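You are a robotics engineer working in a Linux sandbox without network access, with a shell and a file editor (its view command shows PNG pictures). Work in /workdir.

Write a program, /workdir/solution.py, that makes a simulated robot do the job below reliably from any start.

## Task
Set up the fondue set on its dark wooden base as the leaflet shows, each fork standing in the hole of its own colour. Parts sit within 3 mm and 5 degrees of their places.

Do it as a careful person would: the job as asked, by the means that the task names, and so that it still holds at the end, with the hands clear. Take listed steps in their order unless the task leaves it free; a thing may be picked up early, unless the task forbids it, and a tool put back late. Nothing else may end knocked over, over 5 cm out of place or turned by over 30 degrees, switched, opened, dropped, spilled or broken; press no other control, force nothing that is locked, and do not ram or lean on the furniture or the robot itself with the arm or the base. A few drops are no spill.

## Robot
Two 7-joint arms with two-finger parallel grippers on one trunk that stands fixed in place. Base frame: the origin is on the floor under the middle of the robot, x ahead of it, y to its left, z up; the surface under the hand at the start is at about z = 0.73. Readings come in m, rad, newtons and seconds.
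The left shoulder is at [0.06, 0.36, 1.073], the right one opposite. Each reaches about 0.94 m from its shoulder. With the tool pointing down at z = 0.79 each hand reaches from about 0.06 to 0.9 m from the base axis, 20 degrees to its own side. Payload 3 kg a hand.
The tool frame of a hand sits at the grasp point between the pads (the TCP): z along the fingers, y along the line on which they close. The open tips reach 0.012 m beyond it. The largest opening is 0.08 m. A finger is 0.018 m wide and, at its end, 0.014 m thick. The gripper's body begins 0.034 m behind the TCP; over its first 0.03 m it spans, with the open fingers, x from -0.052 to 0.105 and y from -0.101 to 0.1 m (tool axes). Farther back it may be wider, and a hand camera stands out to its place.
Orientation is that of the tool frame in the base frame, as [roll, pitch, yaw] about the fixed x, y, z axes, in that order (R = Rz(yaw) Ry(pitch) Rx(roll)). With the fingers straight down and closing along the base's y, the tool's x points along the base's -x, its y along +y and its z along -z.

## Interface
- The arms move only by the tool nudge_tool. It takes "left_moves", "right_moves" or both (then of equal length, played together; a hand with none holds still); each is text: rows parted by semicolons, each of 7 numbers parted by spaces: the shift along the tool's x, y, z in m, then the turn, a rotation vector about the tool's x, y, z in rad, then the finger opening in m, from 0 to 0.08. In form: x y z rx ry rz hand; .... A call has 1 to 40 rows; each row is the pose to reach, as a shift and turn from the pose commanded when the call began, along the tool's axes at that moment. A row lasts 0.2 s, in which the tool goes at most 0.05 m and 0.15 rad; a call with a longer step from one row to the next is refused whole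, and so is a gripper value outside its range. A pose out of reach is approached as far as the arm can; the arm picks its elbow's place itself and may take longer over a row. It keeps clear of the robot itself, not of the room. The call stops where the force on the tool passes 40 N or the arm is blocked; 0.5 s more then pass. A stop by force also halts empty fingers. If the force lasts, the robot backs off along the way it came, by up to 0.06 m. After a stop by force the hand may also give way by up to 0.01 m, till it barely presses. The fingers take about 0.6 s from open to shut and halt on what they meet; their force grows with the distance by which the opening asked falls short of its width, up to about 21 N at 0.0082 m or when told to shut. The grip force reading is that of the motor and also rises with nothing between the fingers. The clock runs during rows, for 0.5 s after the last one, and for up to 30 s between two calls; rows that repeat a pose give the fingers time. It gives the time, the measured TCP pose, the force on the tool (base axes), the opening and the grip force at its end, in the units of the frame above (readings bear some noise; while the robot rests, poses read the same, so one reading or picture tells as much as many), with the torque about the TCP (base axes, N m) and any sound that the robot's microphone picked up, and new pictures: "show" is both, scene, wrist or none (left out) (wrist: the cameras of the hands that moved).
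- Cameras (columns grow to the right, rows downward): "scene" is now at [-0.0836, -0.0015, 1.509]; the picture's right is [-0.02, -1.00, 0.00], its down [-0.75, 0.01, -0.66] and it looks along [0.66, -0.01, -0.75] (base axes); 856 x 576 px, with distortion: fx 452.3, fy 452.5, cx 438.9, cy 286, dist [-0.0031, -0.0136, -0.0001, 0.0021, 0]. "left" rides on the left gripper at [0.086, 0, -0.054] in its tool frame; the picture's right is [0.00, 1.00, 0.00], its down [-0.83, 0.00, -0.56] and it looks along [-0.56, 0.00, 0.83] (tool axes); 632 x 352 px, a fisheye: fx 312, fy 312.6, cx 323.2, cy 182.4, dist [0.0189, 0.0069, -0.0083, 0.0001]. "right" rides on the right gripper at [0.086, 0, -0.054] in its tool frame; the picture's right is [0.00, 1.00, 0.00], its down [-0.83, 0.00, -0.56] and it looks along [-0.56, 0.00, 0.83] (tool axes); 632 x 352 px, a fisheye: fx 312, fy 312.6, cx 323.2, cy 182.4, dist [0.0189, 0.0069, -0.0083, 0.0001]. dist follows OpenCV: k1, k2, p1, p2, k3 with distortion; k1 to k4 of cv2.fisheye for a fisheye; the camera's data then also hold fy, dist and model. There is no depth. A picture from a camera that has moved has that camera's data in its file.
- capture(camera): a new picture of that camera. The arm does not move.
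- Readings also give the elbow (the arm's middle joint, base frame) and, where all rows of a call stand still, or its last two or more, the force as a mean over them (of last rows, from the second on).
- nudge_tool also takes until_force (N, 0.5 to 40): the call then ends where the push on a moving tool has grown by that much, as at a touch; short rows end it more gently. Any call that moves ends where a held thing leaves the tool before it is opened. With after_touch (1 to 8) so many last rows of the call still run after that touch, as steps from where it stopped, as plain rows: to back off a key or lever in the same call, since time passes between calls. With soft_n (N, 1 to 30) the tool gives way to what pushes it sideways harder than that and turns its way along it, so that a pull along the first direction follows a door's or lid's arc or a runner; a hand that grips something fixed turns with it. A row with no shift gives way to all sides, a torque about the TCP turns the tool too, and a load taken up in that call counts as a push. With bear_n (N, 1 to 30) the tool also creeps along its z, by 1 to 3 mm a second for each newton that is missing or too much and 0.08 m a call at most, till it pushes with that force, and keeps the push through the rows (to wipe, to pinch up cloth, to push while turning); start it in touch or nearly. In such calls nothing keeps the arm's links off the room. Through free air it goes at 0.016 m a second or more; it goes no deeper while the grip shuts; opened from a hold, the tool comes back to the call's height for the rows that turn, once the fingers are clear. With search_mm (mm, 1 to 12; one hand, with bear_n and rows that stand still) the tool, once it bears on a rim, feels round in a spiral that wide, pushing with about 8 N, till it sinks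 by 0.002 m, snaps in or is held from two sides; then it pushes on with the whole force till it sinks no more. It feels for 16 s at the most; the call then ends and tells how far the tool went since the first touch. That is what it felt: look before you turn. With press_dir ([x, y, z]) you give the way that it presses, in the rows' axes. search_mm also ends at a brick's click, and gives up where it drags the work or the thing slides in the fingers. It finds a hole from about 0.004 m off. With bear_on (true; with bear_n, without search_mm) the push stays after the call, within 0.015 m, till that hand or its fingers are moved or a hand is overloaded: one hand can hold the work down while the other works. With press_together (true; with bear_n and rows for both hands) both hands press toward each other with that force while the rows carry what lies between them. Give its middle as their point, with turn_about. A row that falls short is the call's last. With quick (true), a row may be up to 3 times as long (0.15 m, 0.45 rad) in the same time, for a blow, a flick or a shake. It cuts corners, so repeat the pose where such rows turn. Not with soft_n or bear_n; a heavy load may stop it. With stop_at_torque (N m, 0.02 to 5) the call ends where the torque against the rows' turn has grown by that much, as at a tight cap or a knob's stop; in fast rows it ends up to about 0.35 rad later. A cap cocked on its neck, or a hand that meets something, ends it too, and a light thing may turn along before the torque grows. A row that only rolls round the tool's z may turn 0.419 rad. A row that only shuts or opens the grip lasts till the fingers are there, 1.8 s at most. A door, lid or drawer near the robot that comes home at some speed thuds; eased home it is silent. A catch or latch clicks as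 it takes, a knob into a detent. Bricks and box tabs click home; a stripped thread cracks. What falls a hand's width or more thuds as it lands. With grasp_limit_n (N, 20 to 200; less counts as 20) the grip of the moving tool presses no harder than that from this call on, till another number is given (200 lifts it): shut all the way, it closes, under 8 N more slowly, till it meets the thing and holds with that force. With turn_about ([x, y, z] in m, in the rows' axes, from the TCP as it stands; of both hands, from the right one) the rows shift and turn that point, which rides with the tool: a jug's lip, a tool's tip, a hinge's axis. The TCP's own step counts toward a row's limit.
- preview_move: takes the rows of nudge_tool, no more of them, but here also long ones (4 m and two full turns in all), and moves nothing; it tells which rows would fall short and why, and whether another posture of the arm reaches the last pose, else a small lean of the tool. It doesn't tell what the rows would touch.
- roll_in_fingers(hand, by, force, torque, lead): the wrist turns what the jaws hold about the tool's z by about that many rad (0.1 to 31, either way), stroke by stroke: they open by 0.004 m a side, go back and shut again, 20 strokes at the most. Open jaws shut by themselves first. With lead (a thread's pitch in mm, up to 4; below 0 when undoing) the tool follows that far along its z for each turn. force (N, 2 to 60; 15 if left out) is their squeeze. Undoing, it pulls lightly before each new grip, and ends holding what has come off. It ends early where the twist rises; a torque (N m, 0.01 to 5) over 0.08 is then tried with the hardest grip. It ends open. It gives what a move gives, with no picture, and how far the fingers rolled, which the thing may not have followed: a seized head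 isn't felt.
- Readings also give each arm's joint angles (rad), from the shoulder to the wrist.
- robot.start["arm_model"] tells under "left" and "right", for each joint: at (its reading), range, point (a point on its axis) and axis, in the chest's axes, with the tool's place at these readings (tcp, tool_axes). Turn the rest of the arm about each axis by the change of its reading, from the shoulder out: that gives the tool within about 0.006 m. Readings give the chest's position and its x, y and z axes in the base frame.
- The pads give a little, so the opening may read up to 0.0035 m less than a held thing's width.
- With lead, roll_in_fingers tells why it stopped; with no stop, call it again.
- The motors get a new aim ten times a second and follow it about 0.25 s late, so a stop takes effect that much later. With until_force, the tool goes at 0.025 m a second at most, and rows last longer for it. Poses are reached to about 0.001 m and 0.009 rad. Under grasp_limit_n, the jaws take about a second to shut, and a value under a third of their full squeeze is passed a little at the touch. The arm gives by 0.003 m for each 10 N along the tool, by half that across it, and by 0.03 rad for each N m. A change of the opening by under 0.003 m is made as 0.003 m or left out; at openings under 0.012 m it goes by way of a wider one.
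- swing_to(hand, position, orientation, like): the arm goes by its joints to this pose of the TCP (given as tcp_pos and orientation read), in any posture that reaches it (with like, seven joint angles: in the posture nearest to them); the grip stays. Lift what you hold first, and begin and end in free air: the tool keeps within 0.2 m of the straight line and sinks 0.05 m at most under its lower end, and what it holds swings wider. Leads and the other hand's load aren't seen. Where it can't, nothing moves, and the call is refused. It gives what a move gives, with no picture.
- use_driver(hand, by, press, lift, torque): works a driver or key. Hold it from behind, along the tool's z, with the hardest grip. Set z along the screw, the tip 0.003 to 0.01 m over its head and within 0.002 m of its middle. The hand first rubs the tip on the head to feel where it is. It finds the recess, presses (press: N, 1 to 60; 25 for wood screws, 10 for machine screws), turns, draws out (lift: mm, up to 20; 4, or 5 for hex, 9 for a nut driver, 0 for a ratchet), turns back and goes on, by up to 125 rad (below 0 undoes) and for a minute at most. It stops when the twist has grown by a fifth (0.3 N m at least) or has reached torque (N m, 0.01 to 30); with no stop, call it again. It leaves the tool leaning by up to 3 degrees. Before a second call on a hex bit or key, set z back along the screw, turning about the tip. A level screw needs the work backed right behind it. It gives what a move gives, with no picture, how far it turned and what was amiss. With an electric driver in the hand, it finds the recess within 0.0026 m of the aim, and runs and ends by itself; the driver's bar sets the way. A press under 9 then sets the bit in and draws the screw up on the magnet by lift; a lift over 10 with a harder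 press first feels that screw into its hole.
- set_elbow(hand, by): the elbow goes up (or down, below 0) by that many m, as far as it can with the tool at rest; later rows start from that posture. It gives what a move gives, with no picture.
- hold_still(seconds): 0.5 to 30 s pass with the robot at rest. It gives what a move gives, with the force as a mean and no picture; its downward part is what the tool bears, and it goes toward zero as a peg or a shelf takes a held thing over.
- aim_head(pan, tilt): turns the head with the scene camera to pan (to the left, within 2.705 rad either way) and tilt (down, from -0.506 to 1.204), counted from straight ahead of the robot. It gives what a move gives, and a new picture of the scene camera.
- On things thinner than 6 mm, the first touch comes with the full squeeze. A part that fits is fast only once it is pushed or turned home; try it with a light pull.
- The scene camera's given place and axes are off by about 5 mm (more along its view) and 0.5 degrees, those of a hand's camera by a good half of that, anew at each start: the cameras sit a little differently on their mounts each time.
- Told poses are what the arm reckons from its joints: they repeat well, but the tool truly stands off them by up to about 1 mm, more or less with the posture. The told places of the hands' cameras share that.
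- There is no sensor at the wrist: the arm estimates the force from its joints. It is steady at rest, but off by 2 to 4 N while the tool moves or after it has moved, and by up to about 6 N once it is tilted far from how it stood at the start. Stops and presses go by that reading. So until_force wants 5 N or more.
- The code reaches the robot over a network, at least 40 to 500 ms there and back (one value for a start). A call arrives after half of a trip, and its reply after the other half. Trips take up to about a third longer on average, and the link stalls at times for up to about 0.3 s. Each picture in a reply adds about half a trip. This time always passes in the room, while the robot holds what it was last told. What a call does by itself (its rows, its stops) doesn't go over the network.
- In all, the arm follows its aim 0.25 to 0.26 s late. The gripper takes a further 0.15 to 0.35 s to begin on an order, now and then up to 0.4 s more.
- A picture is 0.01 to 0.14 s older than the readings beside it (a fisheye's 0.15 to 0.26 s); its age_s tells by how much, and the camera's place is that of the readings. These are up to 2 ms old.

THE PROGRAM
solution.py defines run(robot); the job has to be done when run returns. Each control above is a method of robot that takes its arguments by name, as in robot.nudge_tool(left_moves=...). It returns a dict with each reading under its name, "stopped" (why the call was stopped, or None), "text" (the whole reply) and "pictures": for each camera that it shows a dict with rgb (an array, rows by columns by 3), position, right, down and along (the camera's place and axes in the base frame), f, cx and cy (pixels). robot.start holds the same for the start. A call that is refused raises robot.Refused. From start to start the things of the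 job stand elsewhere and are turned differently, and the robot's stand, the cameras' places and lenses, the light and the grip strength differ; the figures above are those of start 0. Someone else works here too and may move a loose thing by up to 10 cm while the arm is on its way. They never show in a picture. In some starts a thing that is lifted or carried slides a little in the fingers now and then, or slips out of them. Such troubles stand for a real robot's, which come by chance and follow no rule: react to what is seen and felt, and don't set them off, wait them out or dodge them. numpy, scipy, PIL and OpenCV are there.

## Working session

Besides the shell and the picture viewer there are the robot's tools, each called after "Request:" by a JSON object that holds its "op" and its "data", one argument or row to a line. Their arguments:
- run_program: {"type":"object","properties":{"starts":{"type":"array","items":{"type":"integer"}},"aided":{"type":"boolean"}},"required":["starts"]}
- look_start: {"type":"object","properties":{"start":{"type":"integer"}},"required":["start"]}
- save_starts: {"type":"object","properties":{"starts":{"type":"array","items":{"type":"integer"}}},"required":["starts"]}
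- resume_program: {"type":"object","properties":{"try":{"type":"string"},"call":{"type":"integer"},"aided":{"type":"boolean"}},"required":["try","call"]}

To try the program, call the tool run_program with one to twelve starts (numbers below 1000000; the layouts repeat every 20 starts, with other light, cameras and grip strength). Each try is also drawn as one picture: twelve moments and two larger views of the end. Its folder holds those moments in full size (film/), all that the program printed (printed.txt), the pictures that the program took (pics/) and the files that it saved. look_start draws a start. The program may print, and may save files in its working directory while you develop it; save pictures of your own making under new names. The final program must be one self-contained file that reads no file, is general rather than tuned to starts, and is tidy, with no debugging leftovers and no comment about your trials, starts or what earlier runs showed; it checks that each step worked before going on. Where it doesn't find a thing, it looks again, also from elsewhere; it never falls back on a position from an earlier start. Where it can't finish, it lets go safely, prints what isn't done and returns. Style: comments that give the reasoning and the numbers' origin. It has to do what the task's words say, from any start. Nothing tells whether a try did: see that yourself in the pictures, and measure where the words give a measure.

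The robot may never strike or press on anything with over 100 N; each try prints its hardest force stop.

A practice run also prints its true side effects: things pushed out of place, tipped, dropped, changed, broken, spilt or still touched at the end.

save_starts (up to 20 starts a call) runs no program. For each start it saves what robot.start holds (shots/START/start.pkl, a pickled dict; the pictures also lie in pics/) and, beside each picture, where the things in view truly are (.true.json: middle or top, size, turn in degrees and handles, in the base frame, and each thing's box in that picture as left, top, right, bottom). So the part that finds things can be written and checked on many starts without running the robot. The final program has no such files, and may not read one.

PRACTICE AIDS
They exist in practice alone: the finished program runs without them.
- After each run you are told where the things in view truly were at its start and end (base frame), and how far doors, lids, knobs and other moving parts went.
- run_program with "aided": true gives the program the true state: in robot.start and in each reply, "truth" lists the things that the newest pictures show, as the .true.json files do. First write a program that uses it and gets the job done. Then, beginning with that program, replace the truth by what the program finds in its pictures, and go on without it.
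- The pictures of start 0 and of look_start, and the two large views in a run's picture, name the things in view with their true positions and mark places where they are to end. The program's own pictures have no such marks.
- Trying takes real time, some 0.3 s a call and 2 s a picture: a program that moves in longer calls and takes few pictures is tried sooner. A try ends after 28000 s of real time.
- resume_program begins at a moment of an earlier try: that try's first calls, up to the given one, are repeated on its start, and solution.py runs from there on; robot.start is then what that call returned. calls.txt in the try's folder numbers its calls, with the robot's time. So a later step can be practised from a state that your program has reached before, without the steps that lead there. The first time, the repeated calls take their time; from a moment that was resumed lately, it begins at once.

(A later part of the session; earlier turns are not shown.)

```bash
cd /workdir; cat src/60_job.py
```

```text
# ---------------------------------------------------------------------------------------------
# The job
# ---------------------------------------------------------------------------------------------

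PARK = np.array([0.42, 0.62, 1.12])     # beside the head camera's picture, and over everything
HEAD_AIMS = ((0.0, 0.85), (0.45, 0.85), (-0.45, 0.85), (0.0, 0.6), (0.0, 1.1))      # pan, tilt
# Spots on and round the board, a little closer together than a hand camera sees from 0.3 m.
LOOKOUTS = grid((0.5, 0.25), (0.25, 0.25), (0, 1)).reshape(-1, 3) + (0, 0.1, 0)
ATTEMPTS = 8
LEAST_SCORE = 0.15              # a grip with less of the ample room is worth moving forks for
# How a part may hang off its last known pose, about the TCP, with y along the line on which the
# pads close and z along the part: gripped as it was, or after sliding down and swinging.
IN_FINGERS = (0.0025, 0.001, 0.0, 0.025, 0.05, 0.03)
SLID = (0.002, 0.001, 0.003, 0.025, 0.08, 0.03)
SLIDE_ROOM = 0.03               # about the pads' length: the most that a part can slide and stay


class Job:
    def __init__(self, robot):
        self.robot = robot
        self.arms = [Arm(robot, side) for side in ("left", "right")]
        self.table = None
        self.head_error = Pose()
        self.base_seen_by = None
        self.steps = []

    # Getting about

    def park(self, arm):
        side = -arm.mirror
        goal = Pose(PARK * (1, side, 1), tool_turn(0.6 * side))
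        if np.linalg.norm(arm.pose.p - goal.p) > 0.03:
            # Until the table has been seen, all is taken as full up to the parking height.
            heights = self.table.heights() if self.table else HeightMap(PARK[2] - 0.03)
            arm.run(plan_route(arm, heights, goal))

    def other(self, arm):
        return self.arms[arm is self.arms[0]]

    def travel(self, arm, goal, part=None):
        """Takes a hand, with the part that it holds, to `goal` and gives its view there."""
        self.park(self.other(arm))
        arm.raise_elbow()
        # The part is given room to slide down on the way.
        load = part and part.in_hand(part.skin) - (SLIDE_ROOM - AMPLE_UNDER_WAY[1]) * arm.pose.R[2]
        return arm.follow(plan_route(arm, self.table.heights(), goal, load))

    # Looking

    def head_view(self, aim=None):
        for arm in self.arms:
            self.park(arm)
        if aim:
            self.robot.aim_head(pan=aim[0], tilt=aim[1])
            self.robot.hold_still(seconds=0.5)
        view = View(self.robot.capture(camera="scene")["pictures"]["scene"])
        view.pose = view.pose @ self.head_error
        return view

    def hand_view(self, place, distance, arms=None, slant=0.6):
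        """A hand camera's view of a place in the base's frame; an upright hand's slant is 0.6."""
        heights, place = self.table.heights(), self.table.base(place)
        return self.travel(*plan_viewpoint(arms or self.arms, heights, place, distance, slant))

    def survey(self):
        """Finds the base and all parts, turning the head if the base doesn't show."""
        for arm in self.arms:
            arm.calibrate()
            self.park(arm)
            arm.calibrate()
        for aim in (None, *HEAD_AIMS):
            view = self.head_view(aim)
            fit = find_base(view)
            if fit.support > 0.52 and self.take_stock(view, fit.pose):
                return
        raise Trouble("the base was not found")

    def take_stock(self, view, base):
        """Notes what the head camera shows; tells whether a close look confirms the base."""
        table = self.table = Table(base, find_leaflet(view, base))
        # The racks are fixed to the board. Each rod is looked at before it is taken.
        table.parts = [Leg(Pose(slot)) for slot in LEG_SLOTS] + [Fork(Pose(slot)) for slot in FORK_SLOTS]
        for kind in (Crown, Ring, Collar, Pot, Cup):
            table.parts.append(kind())
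            table.find(view, table.parts[-1])
        table.note_clutter(view)
        close = self.hand_view(BLOCK_TOP * Z, 0.25).behind(table.screens(FIXTURES))
        fit = search([close], base_marks, Guess(base, BASE_FROM_AFAR))
        if fit.support > 0.5:
            self.head_error = view.pose.inv() @ fit.pose @ base.inv() @ view.pose
            table.base = fit.pose
        return fit.support > 0.5

    def refit_base(self, view):
        """Sets the base where this view shows it. What is then measured against it in the same
        view is free of the errors of that arm and camera."""
        table = self.table
        guess = Guess(upright(table.base.p, table.base.yaw), BASE_FROM_NEAR)
        fit = search([view.behind(table.screens(FIXTURES))], base_marks, guess)
        if fit.support > 0.5 and fit.in_view > 0.08:
            table.base, self.base_seen_by = fit.pose, view.arm

    def inspect(self, view, part, anywhere=True):
        """Measures a part in a close view, where it should be or else anywhere; tells whether
        it is there."""
        table = self.table
        if part.seat and np.linalg.norm(part.pose.p - part.seat.p) < 0.02:
            self.refit_base(view)
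        return table.note(part, table.measure(view, part, part.pose)) or anywhere and table.find(view, part)

    def confirm(self, part):
        """Takes a close look at a part seen from afar, where one thing can pass for another."""
        part.lost = True                        # so the hand keeps well above it
        return self.inspect(self.hand_view(part.pose(part.middle), 0.25), part)

    def seek(self, part):
        """Looks for a lost part where it was last, from the head, and then all round there,
        straight down so as to see into the gaps between things."""
        last = part.pose(part.middle) if part.pose else np.mean(BOARD, 0)
        spots = sorted(LOOKOUTS, key=lambda spot: np.linalg.norm(spot - last))
        looks = [partial(self.hand_view, last, 0.3), self.head_view]
        looks += [partial(self.hand_view, spot, 0.3, slant=0) for spot in (last, *spots)]
        decoys = []
        for look in looks:
            with suppress(Trouble):
                if self.table.find(look(), part, decoys):
                    decoys.append(self.table.base(part.pose(part.middle)))
                    if self.confirm(part):
                        return
        part.tries += ATTEMPTS // 2
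        raise Trouble(f"the {part.name} was not found")

    def review(self, parts):
        """Measures again parts that were in their seats, in as few views as will show them."""
        while parts:
            view = self.hand_view(parts[0].pose(parts[0].middle), 0.3)
            parts = [part for part in parts if not self.inspect(view, part, anywhere=False)
                     and part is not parts[0]]

    def assign_forks(self):
        """Gives each fork the hole whose paint is nearest to its handle's hue."""
        table, forks = self.table, self.table.of(Fork)
        view = self.hand_view(FORK_SLOTS.mean(0) + 0.06 * Z, 0.3)
        for fork in forks:
            for distance in (None, 0.2, 0.25):
                if distance:
                    view = self.hand_view(fork.pose(0.06 * Z), distance)
                fit = table.measure(view, fork, fork.pose)
                if table.note(fork, fit):
                    fork.tint = tint_of(fork.colour_in(view.behind(table.screens(fork)), fit.pose))
                    break
        view = self.hand_view(BLOCK_TOP * Z, 0.25)
        self.refit_base(view)
        paints = []
        for hole in FORK_HOLES:
            ring = ring_points(0.0095, BLOCK_TOP, 24, hole)
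            colours = view.behind(table.screens()).colours(table.base(ring))
            if len(colours) < 8:
                colours = self.hand_view(hole, 0.2).colours(table.base(ring))
            paints.append(tint_of(np.median(colours, 0)))
        hues = unit([np.zeros(3) if fork.lost else fork.tint for fork in forks])
        for fork, hole in zip(forks, linear_sum_assignment(hues @ unit(paints).T, maximize=True)[1]):
            fork.seat = Pose(FORK_HOLES[hole] - fork.sink * Z)
            if fork.lost:                       # it will be sought by the colour that is left over
                fork.tint = paints[hole]

    # Handling

    def plan_onward(self, sources, heights):
        """The transfer of a part toward its seat by one of these sets of grips. A rod may be stood
        in a rack or beside its seat on the way, for another grip to take it on."""
        table, part = self.table, sources[0].part
        stages = [table.base @ pose for pose in table.vacant(part)
                  if pose.p[2] < DECK / 4 or abs(pose.p[0] - part.seat.p[0]) < 0.001]
        return plan_transfer(sources, self.arms, heights, table.base @ part.aim, stages)

    def plan(self, part, without=()):
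        """How to take a part from where it is, as if the parts `without` were not there."""
        heights, poses = self.table.heights(part, *without), part.readings(self.table.base @ part.pose)
        plans = [self.plan_onward([Grips(arm, heights, part, pose, part.askew)
                                   for arm in self.arms for pose in poses], heights)]
        if part.fallen and part.pose.tilt > UPSET:
            # Its turn about its axis doesn't matter to a side grip, so two readings will do.
            plans.append(plan_sideways(heights, part, poses[:2],
                                       {arm: held_up(arm, part) for arm in self.arms}, True))
            # Where it lies too awkwardly to be handed over, it is first laid in the open.
            places = max(plan.score for plan in plans) < LEAST_SCORE and self.table.open_places(part)
            if places:
                plans.append(plan_sideways(heights, part, poses[:1], dict.fromkeys(self.arms, places), False))
        return max(plans, key=lambda plan: plan.merit)

    def stand(self, fork, socket):
        """Takes a fork to a socket other than its seat."""
        seat, fork.seat = fork.seat, socket
        try:
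            self.assemble([fork])
        finally:
            fork.seat, fork.tries, fork.allowed = seat, 0, AIMED_MISFIT

    def make_room(self, part):
        """Where the tall forks keep the hand from a loose part, stands the nearest ones elsewhere
        for a while. Tells whether it did."""
        table = self.table
        if isinstance(part, Rod) and not part.fallen:
            return False
        forks = sorted((fork for fork in table.of(Fork) if not fork.fallen and not fork.lost),
                       key=lambda fork: np.linalg.norm(fork.pose.p - part.pose.p))[:3]
        count = next((n for n in range(1, len(forks) + 1) if self.plan(part, forks[:n]).score > 0.3), 0)
        for fork in forks[:count]:
            # Not in its own hole, as that step comes later; and far from the part, yet near by.
            sockets = [pose for pose in table.vacant(fork) if np.linalg.norm(pose.p - part.pose.p) > 0.2
                       and all(np.linalg.norm(pose.p - own.seat.p) > 0.01 for own in (fork, part))]
            if not sockets:
                return False
            part.displaced.append((fork, Pose(fork.socket_at(fork.pose).p)))
            self.stand(fork, max(sockets, key=lambda pose: np.linalg.norm(pose.p - part.pose.p)
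                                 - 0.9 * np.linalg.norm(pose.p - fork.pose.p)))
        return count > 0

    def approach(self, part):
        """Brings a hand over a part, where the close view confirms the planned grip."""
        looked, missed_at = False, None
        for _ in range(8):
            if part.lost:
                self.seek(part)
            plan = self.plan(part)
            if plan.score < LEAST_SCORE and self.make_room(part):
                looked = False
                continue
            if plan.score <= 0:
                part.lost = True
                raise Trouble(f"no grip on the {part.name} has room and reach")
            arm, goal = plan.arm, plan.way_in()[0]
            if looked and arm.is_near(goal):
                return plan
            if isinstance(part, Collar) and arm is not self.base_seen_by and not looked:
                # In the hand it will hide the base, so this arm measures that beforehand.
                self.refit_base(self.hand_view(0.1 * Z, 0.3, [arm]))
            arm.set_opening(part.opening)
            view = self.travel(arm, goal)
            # Found again just where this view had missed it, it has not moved: the view is at fault.
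            if missed_at and np.linalg.norm(missed_at(part.middle) - part.pose(part.middle)) < 0.003:
                return plan
            looked = self.inspect(view, part)
            missed_at = None if looked else part.pose
        raise Trouble(f"the {part.name} is not where it seemed to be")

    def grasp(self, plan):
        """Goes into the planned grip and shuts the fingers. A side grip has little of the pads
        on the rod, so it feels for the surface under it."""
        arm, part, way = plan.arm, plan.part, plan.way_in()
        way.append(plan.tool.shifted(-0.004 * plan.sideways * Z))
        if arm.run(straight([arm.pose, *way], 0.004), until_force=8):
            if np.linalg.norm(arm.pose.p - plan.tool.p) > 0.006 * plan.sideways:
                raise Trouble(f"the fingers met something on the way to the {part.name}")
            arm.glide(arm.pose.shifted(0.001 * Z))
        arm.set_opening(0.0)
        if not arm.holds(part):
            raise Trouble(f"the fingers closed on {arm.width * 1000:.1f} mm, not on the {part.name}")
        part.pose = None
        part.gripped = part.in_hand = arm.pose.inv() @ plan.source

    def lift(self, plan):
        """Lifts a part clear and makes sure that it hangs well."""
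        arm, part = plan.arm, plan.part
        arm.glide(arm.pose.shifted((part.sink + SLIDE_ROOM) * Z), 0.008, show=True)
        # One that is held askew goes on as it is, and is set right by the next grip.
        turn = 0.0 if plan.sideways else part.feel_turn(arm.width)
        plan.source, plan.target = spun(plan.source, turn), spun(plan.target, turn)
        part.gripped = part.in_hand = spun(part.gripped, turn)
        self.see_held(arm, arm.view(), part)
        if np.linalg.norm(part.in_hand.inv().p - part.gripped.inv().p) > 0.008:
            raise Trouble(f"the {part.name} has slid too far in the fingers to be carried")

    def hand_over(self, plan):
        """Holds a rod up for the other hand, which takes it by its top. Gives the transfer by
        which that hand goes on."""
        table, rod, giver, taker = self.table, plan.part, plan.arm, self.other(plan.arm)
        self.see_held(giver, self.travel(giver, plan.target @ rod.in_hand.inv(), rod), rod)
        taker.set_opening(rod.opening)
        pose, hand = giver.pose @ rod.in_hand, [(giver.pose, HAND), (giver.pose, fingers(giver.width))]
        surface = np.concatenate([place(solid.points(FINE)) for place, solid in hand])
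        for looks in range(4):
            heights = table.heights()
            plan = self.plan_onward([Grips(taker, heights, rod, reading, askew=True).avoid(surface)
                                     for reading in rod.readings(pose)], heights)
            if plan.score <= 0:
                raise Trouble(f"the other hand has no grip on the {rod.name}")
            if looks > 1 and taker.is_near(plan.way_in()[0]):
                break
            heights.add(np.concatenate([surface, pose(rod.surface)]))
            view = taker.follow(plan_route(taker, heights, plan.way_in()[0]))
            fit = fit_rod(view.behind(hand), rod, pose, HELD_UP)
            pose = fit.pose if fit.support > 0.45 else pose
        try:
            self.grasp(plan)
            giver.set_opening(rod.opening)
        finally:
            # One of the two hands has it now; the other opens and draws back along its fingers.
            empty = taker if giver.holds(rod) else giver
            empty.set_opening(rod.opening)
            empty.glide(empty.pose.shifted(-STAND_OFF * empty.pose.axis), 0.01)
        plan.source = plan.target               # there is no way back from here
        return plan

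    def see_held(self, arm, view, part, doubt=0.0):
        """Notes where a held part truly hangs. The last pose stands unless another fits better by
        `doubt`; if the picture doesn't tell, every move toward a seat stops at a touch anyway."""
        if not arm.holds(part):
            raise Trouble(f"the {part.name} slipped out")
        # Each search starts from the grip itself, so that the errors of the looks don't add up.
        pose = arm.pose @ part.gripped
        across = unit(np.cross(arm.pose.R[:, 1], pose.axis))
        frame = Pose(arm.pose.p, np.column_stack([across, np.cross(pose.axis, across), pose.axis]))
        # It can slide till its top is at the finger tips. That is believed only where it fits
        # clearly better, as the camera looks along that way.
        most = (part.height - part.gripped.inv().p[2] + 0.008) * (part.gripped.axis[2] < -0.5)
        guesses = [(Guess(pose, IN_FINGERS, frame), 0.0)] + [
            (Guess(pose.shifted(-slide * Z), SLID, frame), 0.08) for slide in np.arange(0, most, 0.007)]
        bar = rate(view, part.outline, arm.pose @ part.in_hand).merit + doubt
        for guess, handicap in guesses:
            fit = search([view], part.outline, guess)
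            if fit.merit - handicap > bar and part.shows(view, fit):
                part.in_hand, bar = arm.pose.inv() @ fit.pose, fit.merit - handicap

    def line_up(self, arm, part, target):
        """Lowers a held part to 4 mm over its place, steering by pictures that show both. Gives
        the tool pose that takes out the last bit of error."""
        for step in range(5):
            view = arm.view()
            # Close over a hole, its rim can pass for the part's lower end, which has an eighth of
            # a fork's outline; a slide or a swing puts twice as much of it out of place.
            close = self.gap(arm, part, target) < part.sink + SLIDE_ROOM / 2
            self.see_held(arm, view, part, doubt=0.15 * close)
            pose = arm.pose @ part.in_hand
            self.refit_base(view.behind([(pose, part)]))
            wanted = (self.table.base @ target).shifted((part.sink + (0.004 if step else 0.009)) * Z)
            if not part.period:
                wanted.R = swing(pose.axis, wanted.axis) @ pose.R
            # The wrist sticks and then jumps by 0.01 rad, so turns under that only add noise.
            square = np.linalg.norm(rotvec(wanted.R.T @ pose.R)) < (0.01 if step < 2 else 0.02)
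            if square:
                wanted.R = pose.R
            miss = (wanted.p - pose.p) * (1, 1, 0)
            if np.linalg.norm(miss) < 0.0015:
                wanted.p -= 0.3 * miss          # small shifts come out a third too long
            goal = wanted @ part.in_hand.inv()
            if step == 4 or step > 1 and square and np.linalg.norm(miss) < 0.0006:
                return goal
            # Always arriving from above keeps the joints' play on the same side.
            rows = straight([arm.pose, goal.shifted(0.003 * Z), goal], 0.003)
            if arm.run(rows + [goal] * 2, show=True, until_force=8):
                self.back_off(arm, part, target)
        return arm.pose

    def gap(self, arm, part, target):
        """How far a held part is over a pose in the base's frame."""
        return (arm.pose @ part.in_hand).p[2] - self.table.base(target.p)[2]

    def back_off(self, arm, part, target):
        """After a touch on the rim, which tells how much lower the part hangs than it seemed to."""
        level = self.table.base(target.p)[2] + part.sink
        part.gripped, part.in_hand = (pose.shifted((level - arm.pose(pose.p)[2]) * arm.pose.R[2])
                                      for pose in (part.gripped, part.in_hand))
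        arm.glide(arm.pose.shifted(SLIDE_ROOM * Z), 0.006, show=True)

    def insert(self, arm, part, target):
        """Carries a part to a pose in the base's frame and lowers it till it bears there."""
        over = (self.table.base @ target).shifted((part.sink + SLIDE_ROOM) * Z)
        self.travel(arm, over @ part.in_hand.inv(), part)
        for feel in (False, False, True):
            hover = self.line_up(arm, part, target)
            bottom = hover.shifted(-(part.sink + 0.012) * Z)
            if not arm.run(straight([arm.pose, hover.shifted(-0.0015 * Z), bottom], 0.0015),
                           until_force=6):
                arm.glide(hover.shifted(0.01 * Z), 0.005)
                raise Trouble(f"nothing is there to bear the {part.name}")
            if feel and self.gap(arm, part, target) > part.sink / 2:
                arm.run([arm.pose] * 5, bear_n=10, search_mm=4, press_dir=list(-arm.pose.R[2]))
                arm.glide(arm.pose.shifted(0.002 * Z))
            if self.gap(arm, part, target) < part.sink / 2 + 0.001 * feel:
                arm.glide(arm.pose.shifted(0.001 * Z))      # eases the push before letting go
                part.pose = target
                return
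            self.back_off(arm, part, target)
        raise Trouble(f"the {part.name} does not go in")

    def put(self, plan, pose):
        """Takes a held part to one end of its transfer; a rod held from the side stays over it."""
        if plan.sideways:
            self.travel(plan.arm, pose.shifted(0.02 * Z) @ plan.part.in_hand.inv(), plan.part)
        else:
            self.insert(plan.arm, plan.part, self.table.base.inv() @ pose)

    def let_go(self, arm, part, places):
        """Opens, draws back and looks where the part is: at that one of these places that it was
        over, or else under the hand. What still hangs in the fingers is first lowered till it
        bears."""
        base = self.table.base
        try:
            if arm.holds(part) and part.pose is None:
                arm.glide(arm.pose.shifted((base.p[2] - arm.pose.p[2]) * Z), 0.003, until_force=6)
        finally:
            if part.pose is None:
                pose, part.askew = base.inv() @ arm.pose @ part.in_hand, True
                part.pose = next((place for place in places if np.linalg.norm((place.p - pose.p)[:2]) < 0.02),
                                 upright(pose.p * (1, 1, 0), pose.yaw))
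            part.lost = True
            arm.set_opening(part.opening)
            arm.glide(arm.pose.shifted(STAND_OFF * Z), 0.01, show=True)
        self.inspect(arm.view(), part)

    def carry(self, part):
        """One try at taking a part to its seat; a part that won't go there is put back."""
        plan = self.approach(part)
        if part.misfit < part.allowed:
            return
        base = self.table.base
        places = [base.inv() @ plan.source]
        try:
            self.grasp(plan)
            self.lift(plan)
            if plan.to_hand_over:
                plan = self.hand_over(plan)
                self.lift(plan)
            places.append(base.inv() @ plan.target)
            self.put(plan, plan.target)
        except Trouble:
            if part.pose is None and plan.arm.holds(part):
                self.put(plan, plan.source)
            raise
        finally:
            self.let_go(plan.arm, part, places)

    # The leaflet's steps

    def lay_out_steps(self):
        """Gives each part its seat, and lists them in the leaflet's order."""
        table = self.table
        (cup,), (crown,), (ring,), (pot,), (collar,) = map(table.of, (Cup, Crown, Ring, Pot, Collar))
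        legs = table.of(Leg)
        for part, z in ((cup, 0.0097), (crown, 0.0395), (ring, 0.0894), (pot, 0.0930), (collar, 0.1645)):
            part.seat = Pose(z * Z)
        for leg, hole in zip(legs, LEG_HOLES[::-1]):
            leg.seat = Pose(hole - leg.sink * Z)
        crown.rests_on, ring.rests_on, pot.rests_on, collar.rests_on = [cup], legs, [ring], [pot]
        self.assign_forks()
        # Block by block; in each the far hole first, as a nearer fork would hide it from the hand.
        forks = sorted(table.of(Fork), key=lambda fork: (fork.seat.p[0], -table.base(fork.seat.p * Y)[0]))
        self.steps = [cup, crown, *legs, ring, pot, collar, *forks]

    def assemble(self, steps):
        """Works on the first of these parts that is not in its seat until there is none."""
        while True:
            part = next((part for part in steps if part.misfit > part.allowed), None)
            if part is None:
                return
            if part.tries >= ATTEMPTS:
                raise Trouble(f"the {part.name} did not get to its place")
            part.tries += 1
            try:
                self.carry(part)
            except Trouble as trouble:
                print(f"{part.name}: {trouble}")
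                # The mishap may have moved what the part rests on, or one of its kind beside it.
                self.review(part.rests_on or [twin for twin in self.table.of(type(part))
                                              if twin is not part and twin.misfit < twin.allowed])
            # A third of the tolerance is kept in hand, until a part has passed or had three tries.
            if part.misfit < part.allowed or part.tries >= 3:
                part.allowed = 1.0
            while part.displaced and part.misfit < part.allowed:
                self.stand(*part.displaced.pop())

    def work(self):
        self.survey()
        loose = [part for part in self.table.parts if not isinstance(part, Rod)]
        for part in loose:
            if not part.lost:
                self.confirm(part)
        for part in loose:
            if part.lost:
                self.seek(part)
        self.lay_out_steps()
        self.assemble(self.steps)
        # A last look at what stands in the open, and at putting right what has moved since.
        self.review(self.table.of((Collar, Fork)))
        self.assemble(self.steps)


def run(robot):
    job = Job(robot)
    try:
        job.work()
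    except Trouble as trouble:
        left = [part.name for part in job.steps if part.misfit > 1] or ["all parts"]
        print(f"Not done: {trouble}. Not in place: {', '.join(left)}.")
    for arm in job.arms:
        try:
            job.park(arm)
        except Trouble as trouble:
            print(f"The {arm.side} arm did not get clear: {trouble}")
```

```bash
cd /workdir; cat src/50_moves.py src/40_table.py
```

```text
# ---------------------------------------------------------------------------------------------
# Choosing grips, viewpoints and routes
# ---------------------------------------------------------------------------------------------

TURNS = np.radians(np.arange(0, 360, 7.5))
STAND_OFF = 0.07                # from here, over its grip, the camera sees the whole of a part
MOST_LEAN = np.radians(65)      # beyond this, what is said of the posture no longer holds
MEETING_PLACE = np.array([0.52, 0.0, 1.06])     # in easy reach of both arms, and over everything


def stack(poses):
    return np.array([pose.p for pose in poses]), np.array([pose.R for pose in poses])


class Grips:
    """All grips on a part at one pose, by style and by turn about its axis: whether they are
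    possible for an arm (score over 0), and how good they are (merit)."""

    def __init__(self, arm, heights, part, pose, askew=False, side_grips=None):
        self.arm, self.part, self.pose, self.sideways = arm, part, pose, bool(side_grips)
        turns = [Pose(R=rot(turn * Z)) for turn in TURNS]
        self.local = [[turn @ grip for turn in turns] for grip in side_grips or part.grips()]
        p, R = (np.array(a) for a in zip(*map(stack, self.local)))
        self.allowed = part.can_grip(p, R, askew) | self.sideways
        p, R = self.tools = pose(p), pose.R @ R
        posture = Posture(arm, p + STAND_OFF * Z, R)
        lean = np.arccos(np.clip(-R[..., 2, 2], -1, 1))
        self.score = np.minimum(posture.ease, (MOST_LEAN - lean) / 0.15)
        ok = self.score > 0
        self.score[ok] = np.minimum(self.score[ok], arm.score(
            heights, p[ok], R[ok], part.opening, np.mean(part.widths)))
        # Best are an upright hand that needs little moving, and fingers clear of clutter.
        tips = carried(fingers(part.opening).points(0.007), p, R)
        amid_clutter = np.mean(tips[..., 2] < heights.clutter.within(0.005)[heights.cells(tips)], -1)
        turn = np.arccos(np.clip((np.sum(R * arm.pose.R, (-1, -2)) - 1) / 2, -1, 1))
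        way = np.minimum(np.linalg.norm((p - arm.pose.p)[..., :2], axis=-1), 0.1)
        self.merit = (0.15 * self.score - 0.25 * lean - 0.03 * np.abs(posture.roll) - 0.02 * turn
                      - 0.3 * way - np.sqrt(amid_clutter))

    def avoid(self, points):
        """Marks down the grips that bring the hand near these points of the other hand. The two
        fingers' tips do come to 11 mm of each other."""
        tree, ok = KDTree(points), self.score > 0
        for skin, ample in ((fingers(self.part.opening).points(0.007), 0.01), (HAND_SKIN, 0.025)):
            gaps = tree.query(carried(skin, *self.tools)[ok], distance_upper_bound=ample)[0].min(-1)
            self.score[ok] = np.minimum(self.score[ok], 2 * gaps / ample - 1)
        return self


class Transfer:
    """The best way for one arm to take a part from one pose to another with a single grip."""

    def __init__(self, source, target):
        part = self.part = source.part
        self.arm, self.sideways = source.arm, source.sideways
        self.to_hand_over = False
        turn = TURNS[None, :] - TURNS[:, None]
        fits = np.abs(wrap(turn, part.period)) < 1e-3 if part.period and not self.sideways else True
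        score = np.minimum(source.score[:, :, None], target.score[:, None, :])
        score = np.where(source.allowed[:, :, None] & fits, score, -1)
        merit = np.where(score > 0, score + source.merit[:, :, None] + target.merit[:, None, :], -9)
        best = style, i, j = np.unravel_index(np.argmax(merit), merit.shape)
        self.score, self.merit = score[best], merit[best]
        self.source, self.target = source.pose, spun(target.pose, turn[i, j])
        self.tool = self.source @ source.local[style][i]

    def way_in(self):
        """Tool poses that lead into the grip: straight down till the tips are 4 mm beyond the
        part's top, then along its axis."""
        along = 0 if self.sideways else self.part.height - self.part.grip_height + 0.016
        clear = self.tool.shifted(along * self.source.axis)
        return [clear.shifted((STAND_OFF - along) * Z), clear, self.tool]


def best_transfer(pairs):
    return max(itertools.starmap(Transfer, pairs), key=lambda transfer: transfer.merit)


def plan_transfer(sources, arms, heights, target, stages):
    """A transfer by one of these sets of grips straight to the target or, where no grip suits
    both ends well, to that one of the `stages` from which the best second one leads there."""
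    def grips(pose):
        return {arm: Grips(arm, heights, sources[0].part, pose) for arm in arms}

    def best(sources, targets):
        return best_transfer((source, targets[source.arm]) for source in sources)

    targets = grips(target)
    plan = best(sources, targets)
    # A second handling has its own risk, so it must gain a third of the ample room.
    worth = plan.score + 0.33
    for stage in stages:
        if worth > 0.6:
            break
        first = best(sources, grips(stage))
        if first.score > worth:
            second = best(grips(first.target).values(), targets)
            if second.score > worth:
                plan, worth = first, min(first.score, second.score)
    return plan


def plan_sideways(heights, rod, poses, targets, to_hand_over):
    """A transfer that takes a rod from the side, as it is at one of these poses, to one of the
    targets, which are listed for each arm."""
    def grips(arm, ends):
        return [Grips(arm, heights, rod, end, side_grips=rod.side_grips(to_hand_over)) for end in ends]

    plan = best_transfer(pair for arm in targets
                         for pair in itertools.product(grips(arm, poses), grips(arm, targets[arm])))
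    plan.to_hand_over = to_hand_over
    return plan


def held_up(arm, rod):
    """Poses in which a rod is held out to the other hand, so tilted that neither has to lean far."""
    turns = [rot(-arm.mirror * np.radians(degrees) * X) for degrees in (45, 60, 75)]
    return [Pose(MEETING_PLACE - R @ rod.middle, R) for R in turns]


def plan_viewpoint(arms, heights, target, distance, slant):
    """The arm and tool pose whose camera has a free view of a point from this distance, or from
    a little further if need be, and as nearly as may be at this slant from the vertical."""
    R = np.array([tool_turn(yaw, np.radians(lean)) for yaw in TURNS[::2] for lean in range(-30, 31, 15)])
    along = R @ CAMERA_MOUNT.axis
    options = []
    for arm, further in itertools.product(arms, (0, 0.05, 0.1)):
        p = target - (distance + further) * along - R @ CAMERA_MOUNT.p
        sight = target - np.linspace(0.06, distance, 40)[:, None] * along[:, None]
        scores = [arm.score(layer, p, R, FULL_OPENING) for layer in (heights, heights.clutter)]
        score = np.minimum.reduce([*scores, heights.gap(sight, 0.01) / 0.01])
        merit = (score - 0.05 * np.abs(Posture(arm, p, R).roll) - 5 * further
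                 - 0.3 * np.linalg.norm(p - arm.pose.p, axis=1)
                 - 0.4 * np.abs(np.arccos(-along[:, 2]) - slant))
        options += [(merit[i], arm, Pose(p[i], R[i])) for i in np.flatnonzero(score > 0.3)]
    if not options:
        raise Trouble("no hand camera can get a view there")
    return max(options, key=lambda option: option[0])[1:]


def turning(arm, start, goal):
    """The tool's orientation as a function of the share of the way, and the whole angle. The
    lean and the turn about the vertical are blended apart, and the turn goes the way round
    that keeps the last joint within its range."""
    leans, yaws, rolls = [], [], []
    for pose in (start, goal):
        lean, away = swing(-Z, pose.axis), pose.p - arm.shoulder
        leans.append(rotvec(lean))
        yaws.append(Pose(R=lean.T @ pose.R @ DOWN).yaw)
        rolls.append(np.arctan2(away[1], away[0]) - arm.mirror * Posture(arm, pose.p, pose.R).roll)
    lean, turn = leans[1] - leans[0], rolls[1] - rolls[0]
    turn += wrap(yaws[1] - yaws[0] - turn)
    return (lambda t: rot(leans[0] + t * lean) @ rot((yaws[0] + t * turn) * Z) @ DOWN,
            abs(turn) + np.linalg.norm(lean))


def plan_route(arm, heights, goal, load=None):
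    """Rows that take the tool up, across and down to `goal`, no higher than the things on the
    way demand, and round them where that is shorter. `load` is a held part's skin, in the tool
    frame."""
    start = arm.pose
    orientation, angle = turning(arm, start, goal)
    skin = np.concatenate([HAND_SKIN, fingers(arm.width).points(0.01)] + [load] * (load is not None))
    aside = unit(np.cross(Z, goal.p - start.p))
    corners = [(start.p + goal.p) / 2] + [start.p + share * (goal.p - start.p) + offset * aside
                                          for share in (0.05, 0.5, 0.95)
                                          for offset in (-0.2, -0.13, -0.07, 0.07, 0.13, 0.2)]
    routes = []
    for corner in corners:
        way = np.array([start.p, corner, goal.p])
        lengths = np.cumsum([1e-9, *np.linalg.norm(np.diff(way, axis=0), axis=1)])
        t = np.linspace(0, 1, int(max(lengths[-1] / 0.012, angle / 0.06)) + 2)
        p = np.column_stack([np.interp(t * lengths[-1], lengths, c) for c in way.T])
        R = np.array([orientation(share) for share in t])
        body, wrist = carried(skin, p, R), Posture(arm, p, R).skin()
        lack = np.max([below - layer.gap(points, sideways) for layer, points, (sideways, below) in (
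            (heights, body, AMPLE_UNDER_WAY), (heights.clutter, body, AMPLE_UNDER_WAY),
            (heights, wrist, AMPLE_WRIST))], 0)
        # Each point is as high as its neighbours need, and the way rises and falls just once.
        z = np.pad(p[:, 2] + np.maximum(lack, 0), 1, "edge")
        z = np.max([z[:-2], z[1:-1], z[2:]], 0)
        p[:, 2] = np.minimum(np.maximum.accumulate(z), np.maximum.accumulate(z[::-1])[::-1])
        ease = Posture(arm, p, R).ease.min()
        cost = lengths[-1] + 3 * p[:, 2].max() - 0.2 * ease + 5 * (ease < -0.2)
        routes.append((cost, ease, [start, *map(Pose, p, R), goal]))
    _, ease, poses = min(routes, key=lambda route: route[0])
    if ease < -0.3:
        raise Trouble(f"the {arm.side} arm has no way there within its reach")
    # Rows of 25 mm are an easy pace, at which corners are cut by a few mm only.
    return straight(poses, 0.025)


# ---------------------------------------------------------------------------------------------
# Finding things, and what is known of the table
# ---------------------------------------------------------------------------------------------

TABLE_LEVEL = 0.73              # as given; the base's fit then tells it more finely
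# How far things may stand from where they are expected, as (three shifts, three turns).
BASE_FROM_AFAR = (0.008, 0.008, 0.008, 0.004, 0.004, 0.015)
BASE_FROM_NEAR = (0.002, 0.002, 0.0015, 0.004, 0.004, 0.006)
IN_SOCKET = (0.003, 0.003, 0.001, 0.02, 0.02, 0.03)
ON_END = (0.008, 0.008, 0.001, 0.01, 0.01, 0)
LYING = (0.005, 0.002, 0.008, 0.03, 0.1, 0)     # x across the rod and level, z along it
HELD_UP = (0.003, 0.003, 0.005, 0.08, 0.08, 0)
# A lost part may be anywhere this near to where it was last known, and stand on a block.
DOUBT = Solid([(0.0, 0.07, BLOCK_TOP, BLOCK_TOP)]).points(FINE)


def slopes(view, z):
    """The picture redrawn on the height map's cells, as if all that it shows lay at height z:
    for each colour, the slope of its logarithm, as a complex number."""
    pixels = view.project(HeightMap.places(z))
    shade = np.log(view.read(pixels) + 25)
    return (cv2.Sobel(shade, -1, 0, 1) + 1j * cv2.Sobel(shade, -1, 1, 0)) * view.frames(pixels)[..., None]


def peaks(scores, count):
    """The cells of the highest peaks that stand at least 2 cm apart."""
    cells = np.argwhere((scores >= cv2.dilate(scores, np.ones((17, 17)))) & (scores > 0))
    return [tuple(cell) for cell in cells[np.argsort(-scores[tuple(cells.T)])[:count]]]


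def cell_place(cell, z):
    return np.append(HeightMap.ORIGIN + np.multiply(cell, HeightMap.CELL), z)


def roundness(view, circles, level):
    """For each cell, how well the picture's edges run round it on these circles (radius, height
    over `level`)."""
    votes = 0
    for radius, z in circles:
        slope = slopes(view, level + z)
        # Squaring a slope doubles its angle, so it counts the same whichever side is lighter.
        edges = np.sum(slope ** 2, -1) / (np.sum(np.abs(slope) ** 2, -1) + 0.5)
        offsets = grid(*[(radius + 0.008, HeightMap.CELL)] * 2) @ [1, 1j]
        band = np.exp(-0.5 * ((np.abs(offsets) - radius) / 0.002) ** 2)
        ring = band / band.sum() * np.exp(2j * np.angle(offsets))
        votes += (cv2.filter2D(edges.real.astype(np.float32), -1, ring.real)
                  + cv2.filter2D(edges.imag.astype(np.float32), -1, ring.imag))
    return votes


def bars(view, rod, level, where):
    """The places and directions of the clearest bars of a rod's colour and size at this level,
    among the cells `where`."""
    radius, bottom, top = rod.barrel
    pixels = view.project(HeightMap.places(level))
    likeness = rod.likeness(view.read(pixels)).astype(np.float32)
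    offsets = grid(*[((top - bottom) / 2, HeightMap.CELL)] * 2) @ [1, 1j]
    angles, scores = np.radians(np.arange(0, 180, 7.5)), []
    for angle in angles:
        local = offsets * np.exp(-1j * angle)
        strips = [np.exp(-0.5 * ((local.imag - side * (radius + 0.007)) / 0.002) ** 2)
                  * (np.abs(local.real) < 0.4 * (top - bottom)) for side in (0, 1, -1)]
        middle, left, right = (cv2.filter2D(likeness, -1, strip / strip.sum()) for strip in strips)
        scores.append(middle - np.maximum(left, right))
    scores = np.array(scores) * view.frames(pixels) * where
    return [(cell_place(cell, level), heading(angles[np.argmax(scores[:, cell[0], cell[1]])]))
            for cell in peaks(scores.max(0), 12)]


def resting(floor, rod, place, way, eye):
    """The pose in which a rod rests on the floor and looks, from `eye`, as if its barrel were at
    `place` and it pointed along `way`; straight up stands for a rod on end. One picture tells a
    thin thing's distance and pitch poorly, so each pitch is slid along the line of sight as far as
    it can go, and the lowest of them is kept."""
    radius, bottom, top = rod.barrel
    spine = np.arange(0, rod.height, 0.004)
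    radii = np.where((spine >= bottom) & (spine < top), radius, 0.002)
    sight = unit(place - eye)
    slides = place + np.arange(-0.25, 0.1, 0.0005)[:, None, None] * sight
    slides = slides[np.logical_and.accumulate(floor.gap(slides) > 0)]
    across = unit(np.cross(way, sight))
    level = unit(np.cross(across, Z) * (np.cross(across, Z) @ way))
    axes = [Z] if way is Z else [rot(np.radians(pitch) * across) @ level for pitch in np.arange(-75, 76, 2.5)]
    poses = []
    for axis in axes:
        underside = np.outer(spine - rod.barrel_middle[2], axis) - np.outer(radii, Z) * np.hypot(*axis[:2])
        R = upright((0, 0, 0), np.arctan2(axis[1], axis[0]) + np.pi / 2).R @ rot(np.arccos(axis[2]) * X)
        poses += [Pose(middle[0] - R @ rod.barrel_middle, R)
                  for middle in slides[floor.gap(underside + slides) > 0][-1:]]
    return min(poses, key=lambda pose: pose(rod.surface.mean(0))[2], default=Pose(place))


def fit_rod(view, rod, pose, sigma):
    """Fits a rod that is in no socket, and so may be turned about its barrel's middle."""
    return search([view], rod.outline, Guess(pose, sigma, pose @ Pose(rod.barrel_middle)))


def base_guesses(view):
    """Poses at which six round marks lie like the base's paint rings."""
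    level = TABLE_LEVEL + BOARD_THICKNESS
    marks = roundness(view, [(PAINT_RADIUS, BLOCK_TOP), (FORK_HOLE_RADIUS, BLOCK_TOP)], level)
    marks = cv2.dilate(marks, np.ones((3, 3)))
    yaws, scores = np.radians(np.arange(0, 180, 2)), []
    for yaw in yaws:
        steps = np.round(FORK_HOLES @ rot(yaw * Z).T / HeightMap.CELL).astype(int)[:, :2]
        scores.append(sum(np.roll(marks, -step, (0, 1)) for step in steps))
    scores = np.array(scores)
    return [upright(cell_place(cell, level), yaws[np.argmax(scores[:, cell[0], cell[1]])] + end)
            for cell in peaks(scores.max(0), 3) for end in (0, np.pi)]


def find_base(view):
    """The best fit of base and board anywhere in a picture from afar."""
    return max((search([view], base_outline, Guess(pose, [0.006, 0.006, 0.006, 0, 0, 0.02]))
                for pose in base_guesses(view)), key=lambda fit: fit.support)


def find_leaflet(view, base):
    """The leaflet stands along the side of the board that bears the racks, facing it."""
    side = BOARD[1][1] + LEAFLET_DEPTH + 0.01
    guesses = [Guess(base @ upright((x, side, -BOARD_THICKNESS), np.pi), [0.04, 0.02, 0, 0, 0, 0.05])
               for x in np.linspace(-0.3, 0.3, 7)]
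    return max((search([view], leaflet_outline, guess) for guess in guesses),
               key=lambda fit: fit.support * fit.in_view).pose


def fit_round(view, part, pose, shift, tilt):
    """Fits a round part that stands near `pose`. Its turn is sought all round if the picture
    holds the whole of it; else, where one stray edge could pass for its marks, only nearby."""
    def guess(pose, sigma):
        # The top is what shows best, so a tilt is counted about that.
        return Guess(pose, sigma, pose @ Pose(part.height * Z))

    def evidence(pose):
        found, in_sight = part.marks_found(view, pose)
        return found - 0.5 * in_sight           # up to half of them lie on some edge by chance

    fit = search([view], lambda eye: part.unhidden(part.edges(eye), eye),
                 guess(pose, [shift, shift, 0.004, tilt, tilt, 0]))
    if part.period:
        whole = view.frames(view.project(fit.pose(part.skin))).mean() > 0.9
        span = part.period / 2 if whole else 0.1
        # Steps of 1 mm at its rim, which is two or three pixels in a close view.
        turned = max((spun(fit.pose, turn) for turn in np.arange(-span, span, 0.001 / part.radius)),
                     key=evidence)
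        fit = search([view], part.outline, guess(turned, [0.002, 0.002, 0.002, 0.03, 0.03, 0.04]))
    return fit


class Table:
    """The base's pose, and all else relative to it, so that a better look at the base sets the
    rest right as well."""

    def __init__(self, base, leaflet):
        self.base, self.leaflet = base, base.inv() @ leaflet
        self.parts = []
        self.clutter = np.zeros((0, 3))

    def of(self, kind):
        return [part for part in self.parts if isinstance(part, kind)]

    def standing(self, *but):
        return [part for part in self.parts if part.pose is not None and part not in but]

    def screens(self, but=None):
        """What may hide things from a camera, without the part or the FIXTURES looked at."""
        return ([(self.base, FIXTURES)] * (but is not FIXTURES) + [(self.base @ self.leaflet, LEAFLET)]
                + [(self.base @ part.pose, part) for part in self.standing(but)])

    def heights(self, *but):
        level = self.base.p[2] - BOARD_THICKNESS
        heights = HeightMap(level, HeightMap(level))
        heights.add(self.base(np.concatenate(
            [FIXTURE_SURFACE, self.leaflet(LEAFLET_SURFACE)]
            + [part.pose(part.surface) for part in self.standing(*but)])))
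        heights.clutter.add(self.base(np.concatenate(
            [self.clutter] + [DOUBT + part.pose.p + part.height * Z
                              for part in self.standing(*but) if part.lost])))
        return heights

    def beyond_board(self, level):
        """How far each cell of the height map is outside the board."""
        local = self.base.inv()(HeightMap.places(level))[..., :2]
        return np.max(np.maximum(BOARD[0][:2] - local, local - BOARD[1][:2]), -1)

    def note_clutter(self, view):
        """Clear edges round the board that no known thing explains are taken as the rims of
        other things, up to 45 mm high. The wood's grain stays under the threshold."""
        level = self.base.p[2] - BOARD_THICKNESS
        floor = HeightMap.places(level)
        outside = self.beyond_board(level)
        bare = (outside > 0) & (outside < 0.25)
        bare[bare] = view.behind(self.screens()).sees(floor[bare])
        bare = cv2.erode(bare.astype(np.uint8), np.ones((9, 9))) > 0
        rims = floor[bare & (np.sum(np.abs(slopes(view, level)) ** 2, -1) > 0.5)]
        sight = view.pose.p - rims
        self.clutter = self.base.inv()(np.concatenate(
            [rims + z * sight / sight[:, 2:] for z in (0.015, 0.03, 0.045)]))

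    def is_free(self, part, pose):
        """Whether the middle of a part at this pose would be outside all that is known."""
        middle = pose(part.middle)
        bodies = [(Pose(), (*BLOCKS[1][1][:2], DECK)),
                  (self.leaflet, (LEAFLET_HALF, LEAFLET_DEPTH, LEAFLET_HEIGHT))]
        bodies += [(other.pose @ Pose(other.middle), other.middle + 0.7 * other.radius * (X + Y))
                   for other in self.standing(part) if not other.lost]
        return not any(np.all(np.abs(body.inv()(middle)) < half) for body, half in bodies)

    def vacant(self, part):
        """The poses in which a rod could stand in a socket that no other part takes up."""
        return [Pose(socket) for socket in part.sockets
                if all(np.linalg.norm(other.pose.p - socket) > 0.01 for other in self.standing(part))]

    def open_places(self, rod):
        """The few poses in which a rod would lie flat on the board with the most room round it."""
        heights, spine = self.heights(rod), np.linspace(0, rod.height, 20)[:, None] * Z
        poses = [self.base @ upright(spot + (0, 0.06, rod.barrel[0]), quarter * np.pi / 2)
                 @ Pose(R=rot(np.pi / 2 * X)) @ Pose(-rod.middle)
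                 for spot in grid((0.3, 0.025), (0.05, 0.05), (0, 1)).reshape(-1, 3) for quarter in range(4)]
        poses = [pose for pose in poses if heights.gap(pose(spine), 0.03) > 0]
        return sorted(poses, key=lambda pose: -sum(heights.gap(pose(spine), margin)
                                                   for margin in (0.06, 0.1, 0.14)))[:6]

    def measure_rod(self, view, rod, pose):
        # A rod that is in a socket is nearer to its middle than an earlier look can tell.
        socket = rod.socket_at(pose)
        if socket:
            return search([view], rod.outline, Guess(self.base @ socket, IN_SOCKET))
        floor, on_end = self.heights(*self.of(Rod)), pose.tilt < UPSET
        sigma = ON_END if on_end else LYING

        def rested(pose):
            return resting(floor, rod, pose(rod.barrel_middle), Z if on_end else pose.axis, view.pose.p)

        fit = fit_rod(view, rod, rested(self.base @ pose), sigma)
        return fit_rod(view, rod, rested(fit.pose), sigma) if fit.support > 0.4 else fit

    def measure(self, view, part, pose):
        """The fit of a part near a pose in the base's frame, or None if it isn't seen there."""
        view = view.behind(self.screens(part))
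        if isinstance(part, Rod):
            fit = self.measure_rod(view, part, pose)
            # Many things look like a fork's handle, so a lost one must show its steel too.
            needed = 0.4 * (part.lost and not part.socket_at(self.base.inv() @ fit.pose))
        else:
            fit = fit_round(view, part, self.base @ pose, 0.005, 0.1)
            # The head camera's word on the turn is only a first guess; a hand's must be sure.
            needed = 0.6 if view.arm else 0.0
        if part.period and needed:
            found, in_sight = part.marks_found(view, fit.pose)
            if found < needed * max(in_sight, 16):
                return None
        return fit if part.shows(view, fit) else None

    def note(self, part, fit):
        """Takes a part's pose from a fit, or counts it as lost if there is none."""
        part.lost = fit is None
        if fit:
            part.pose = self.base.inv() @ fit.pose
            part.fallen = isinstance(part, Rod) and not part.socket_at(part.pose)
        part.askew |= part.fallen
        return not part.lost

    def round_guesses(self, view, part):
        level = self.base.p[2] + part.stands_at
        return [upright(cell_place(cell, level))
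                for cell in peaks(roundness(view, part.circles, level), 8)]

    def rod_guesses(self, view, rod):
        """Poses in which a fallen rod, lying or on end, would look like a bar in the picture. A
        hand camera is trusted with that up to 0.5 m, where the rod is 6 pixels wide."""
        level, eye = self.base.p[2] + rod.barrel[0], view.pose.p
        where = self.beyond_board(level) < 0.35
        if view.arm:
            where &= np.linalg.norm(HeightMap.places(level) - eye, axis=-1) < 0.5
        floor, guesses = self.heights(*self.of(Rod)), []
        for place, way in bars(view, rod, level, where):
            guesses += [resting(floor, rod, place, end * way, eye) for end in (1, -1)[:1 + bool(rod.period)]]
            # One that stands on end points away from under the camera.
            if abs(unit(np.cross(way, eye - place))[2]) < 0.15:
                guesses.append(resting(floor, rod, place, Z, eye))
        view = view.behind(self.screens(rod))
        return [pose for pose in guesses if view.sees(pose(rod.patch_points)).any()]

    def find(self, view, part, decoys=()):
        """Searches the whole picture for a part, except at the places of things that have already
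        passed for it; notes its pose and tells if it is there."""
        guesses = (self.rod_guesses if isinstance(part, Rod) else self.round_guesses)(view, part)
        poses = [self.base.inv() @ guess for guess in guesses] + self.vacant(part)
        fits = [self.measure(view, part, pose) for pose in [part.pose, *poses]
                if pose and self.is_free(part, pose)]
        twins = [(twin, (self.base @ twin.pose).inv()) for twin in self.standing(part)
                 if type(twin) is type(part) and not twin.lost]

        def is_new(fit):
            # What lies in line with another part of its kind is that part, seen at a wrong depth.
            beyond = 2 * fit.pose(part.patch_points.mean(0)) - view.pose.p
            return (self.is_free(part, self.base.inv() @ fit.pose)
                    and not any(twin.hides(local([beyond]), local(view.pose.p)) for twin, local in twins)
                    and all(np.linalg.norm(fit.pose(part.middle) - decoy) > 0.03 for decoy in decoys))

        fits = [fit for fit in fits if fit and is_new(fit)]
        best = max(fits, key=lambda fit: fit.support * np.sqrt(fit.in_view), default=None)
        return self.note(part, best)
```

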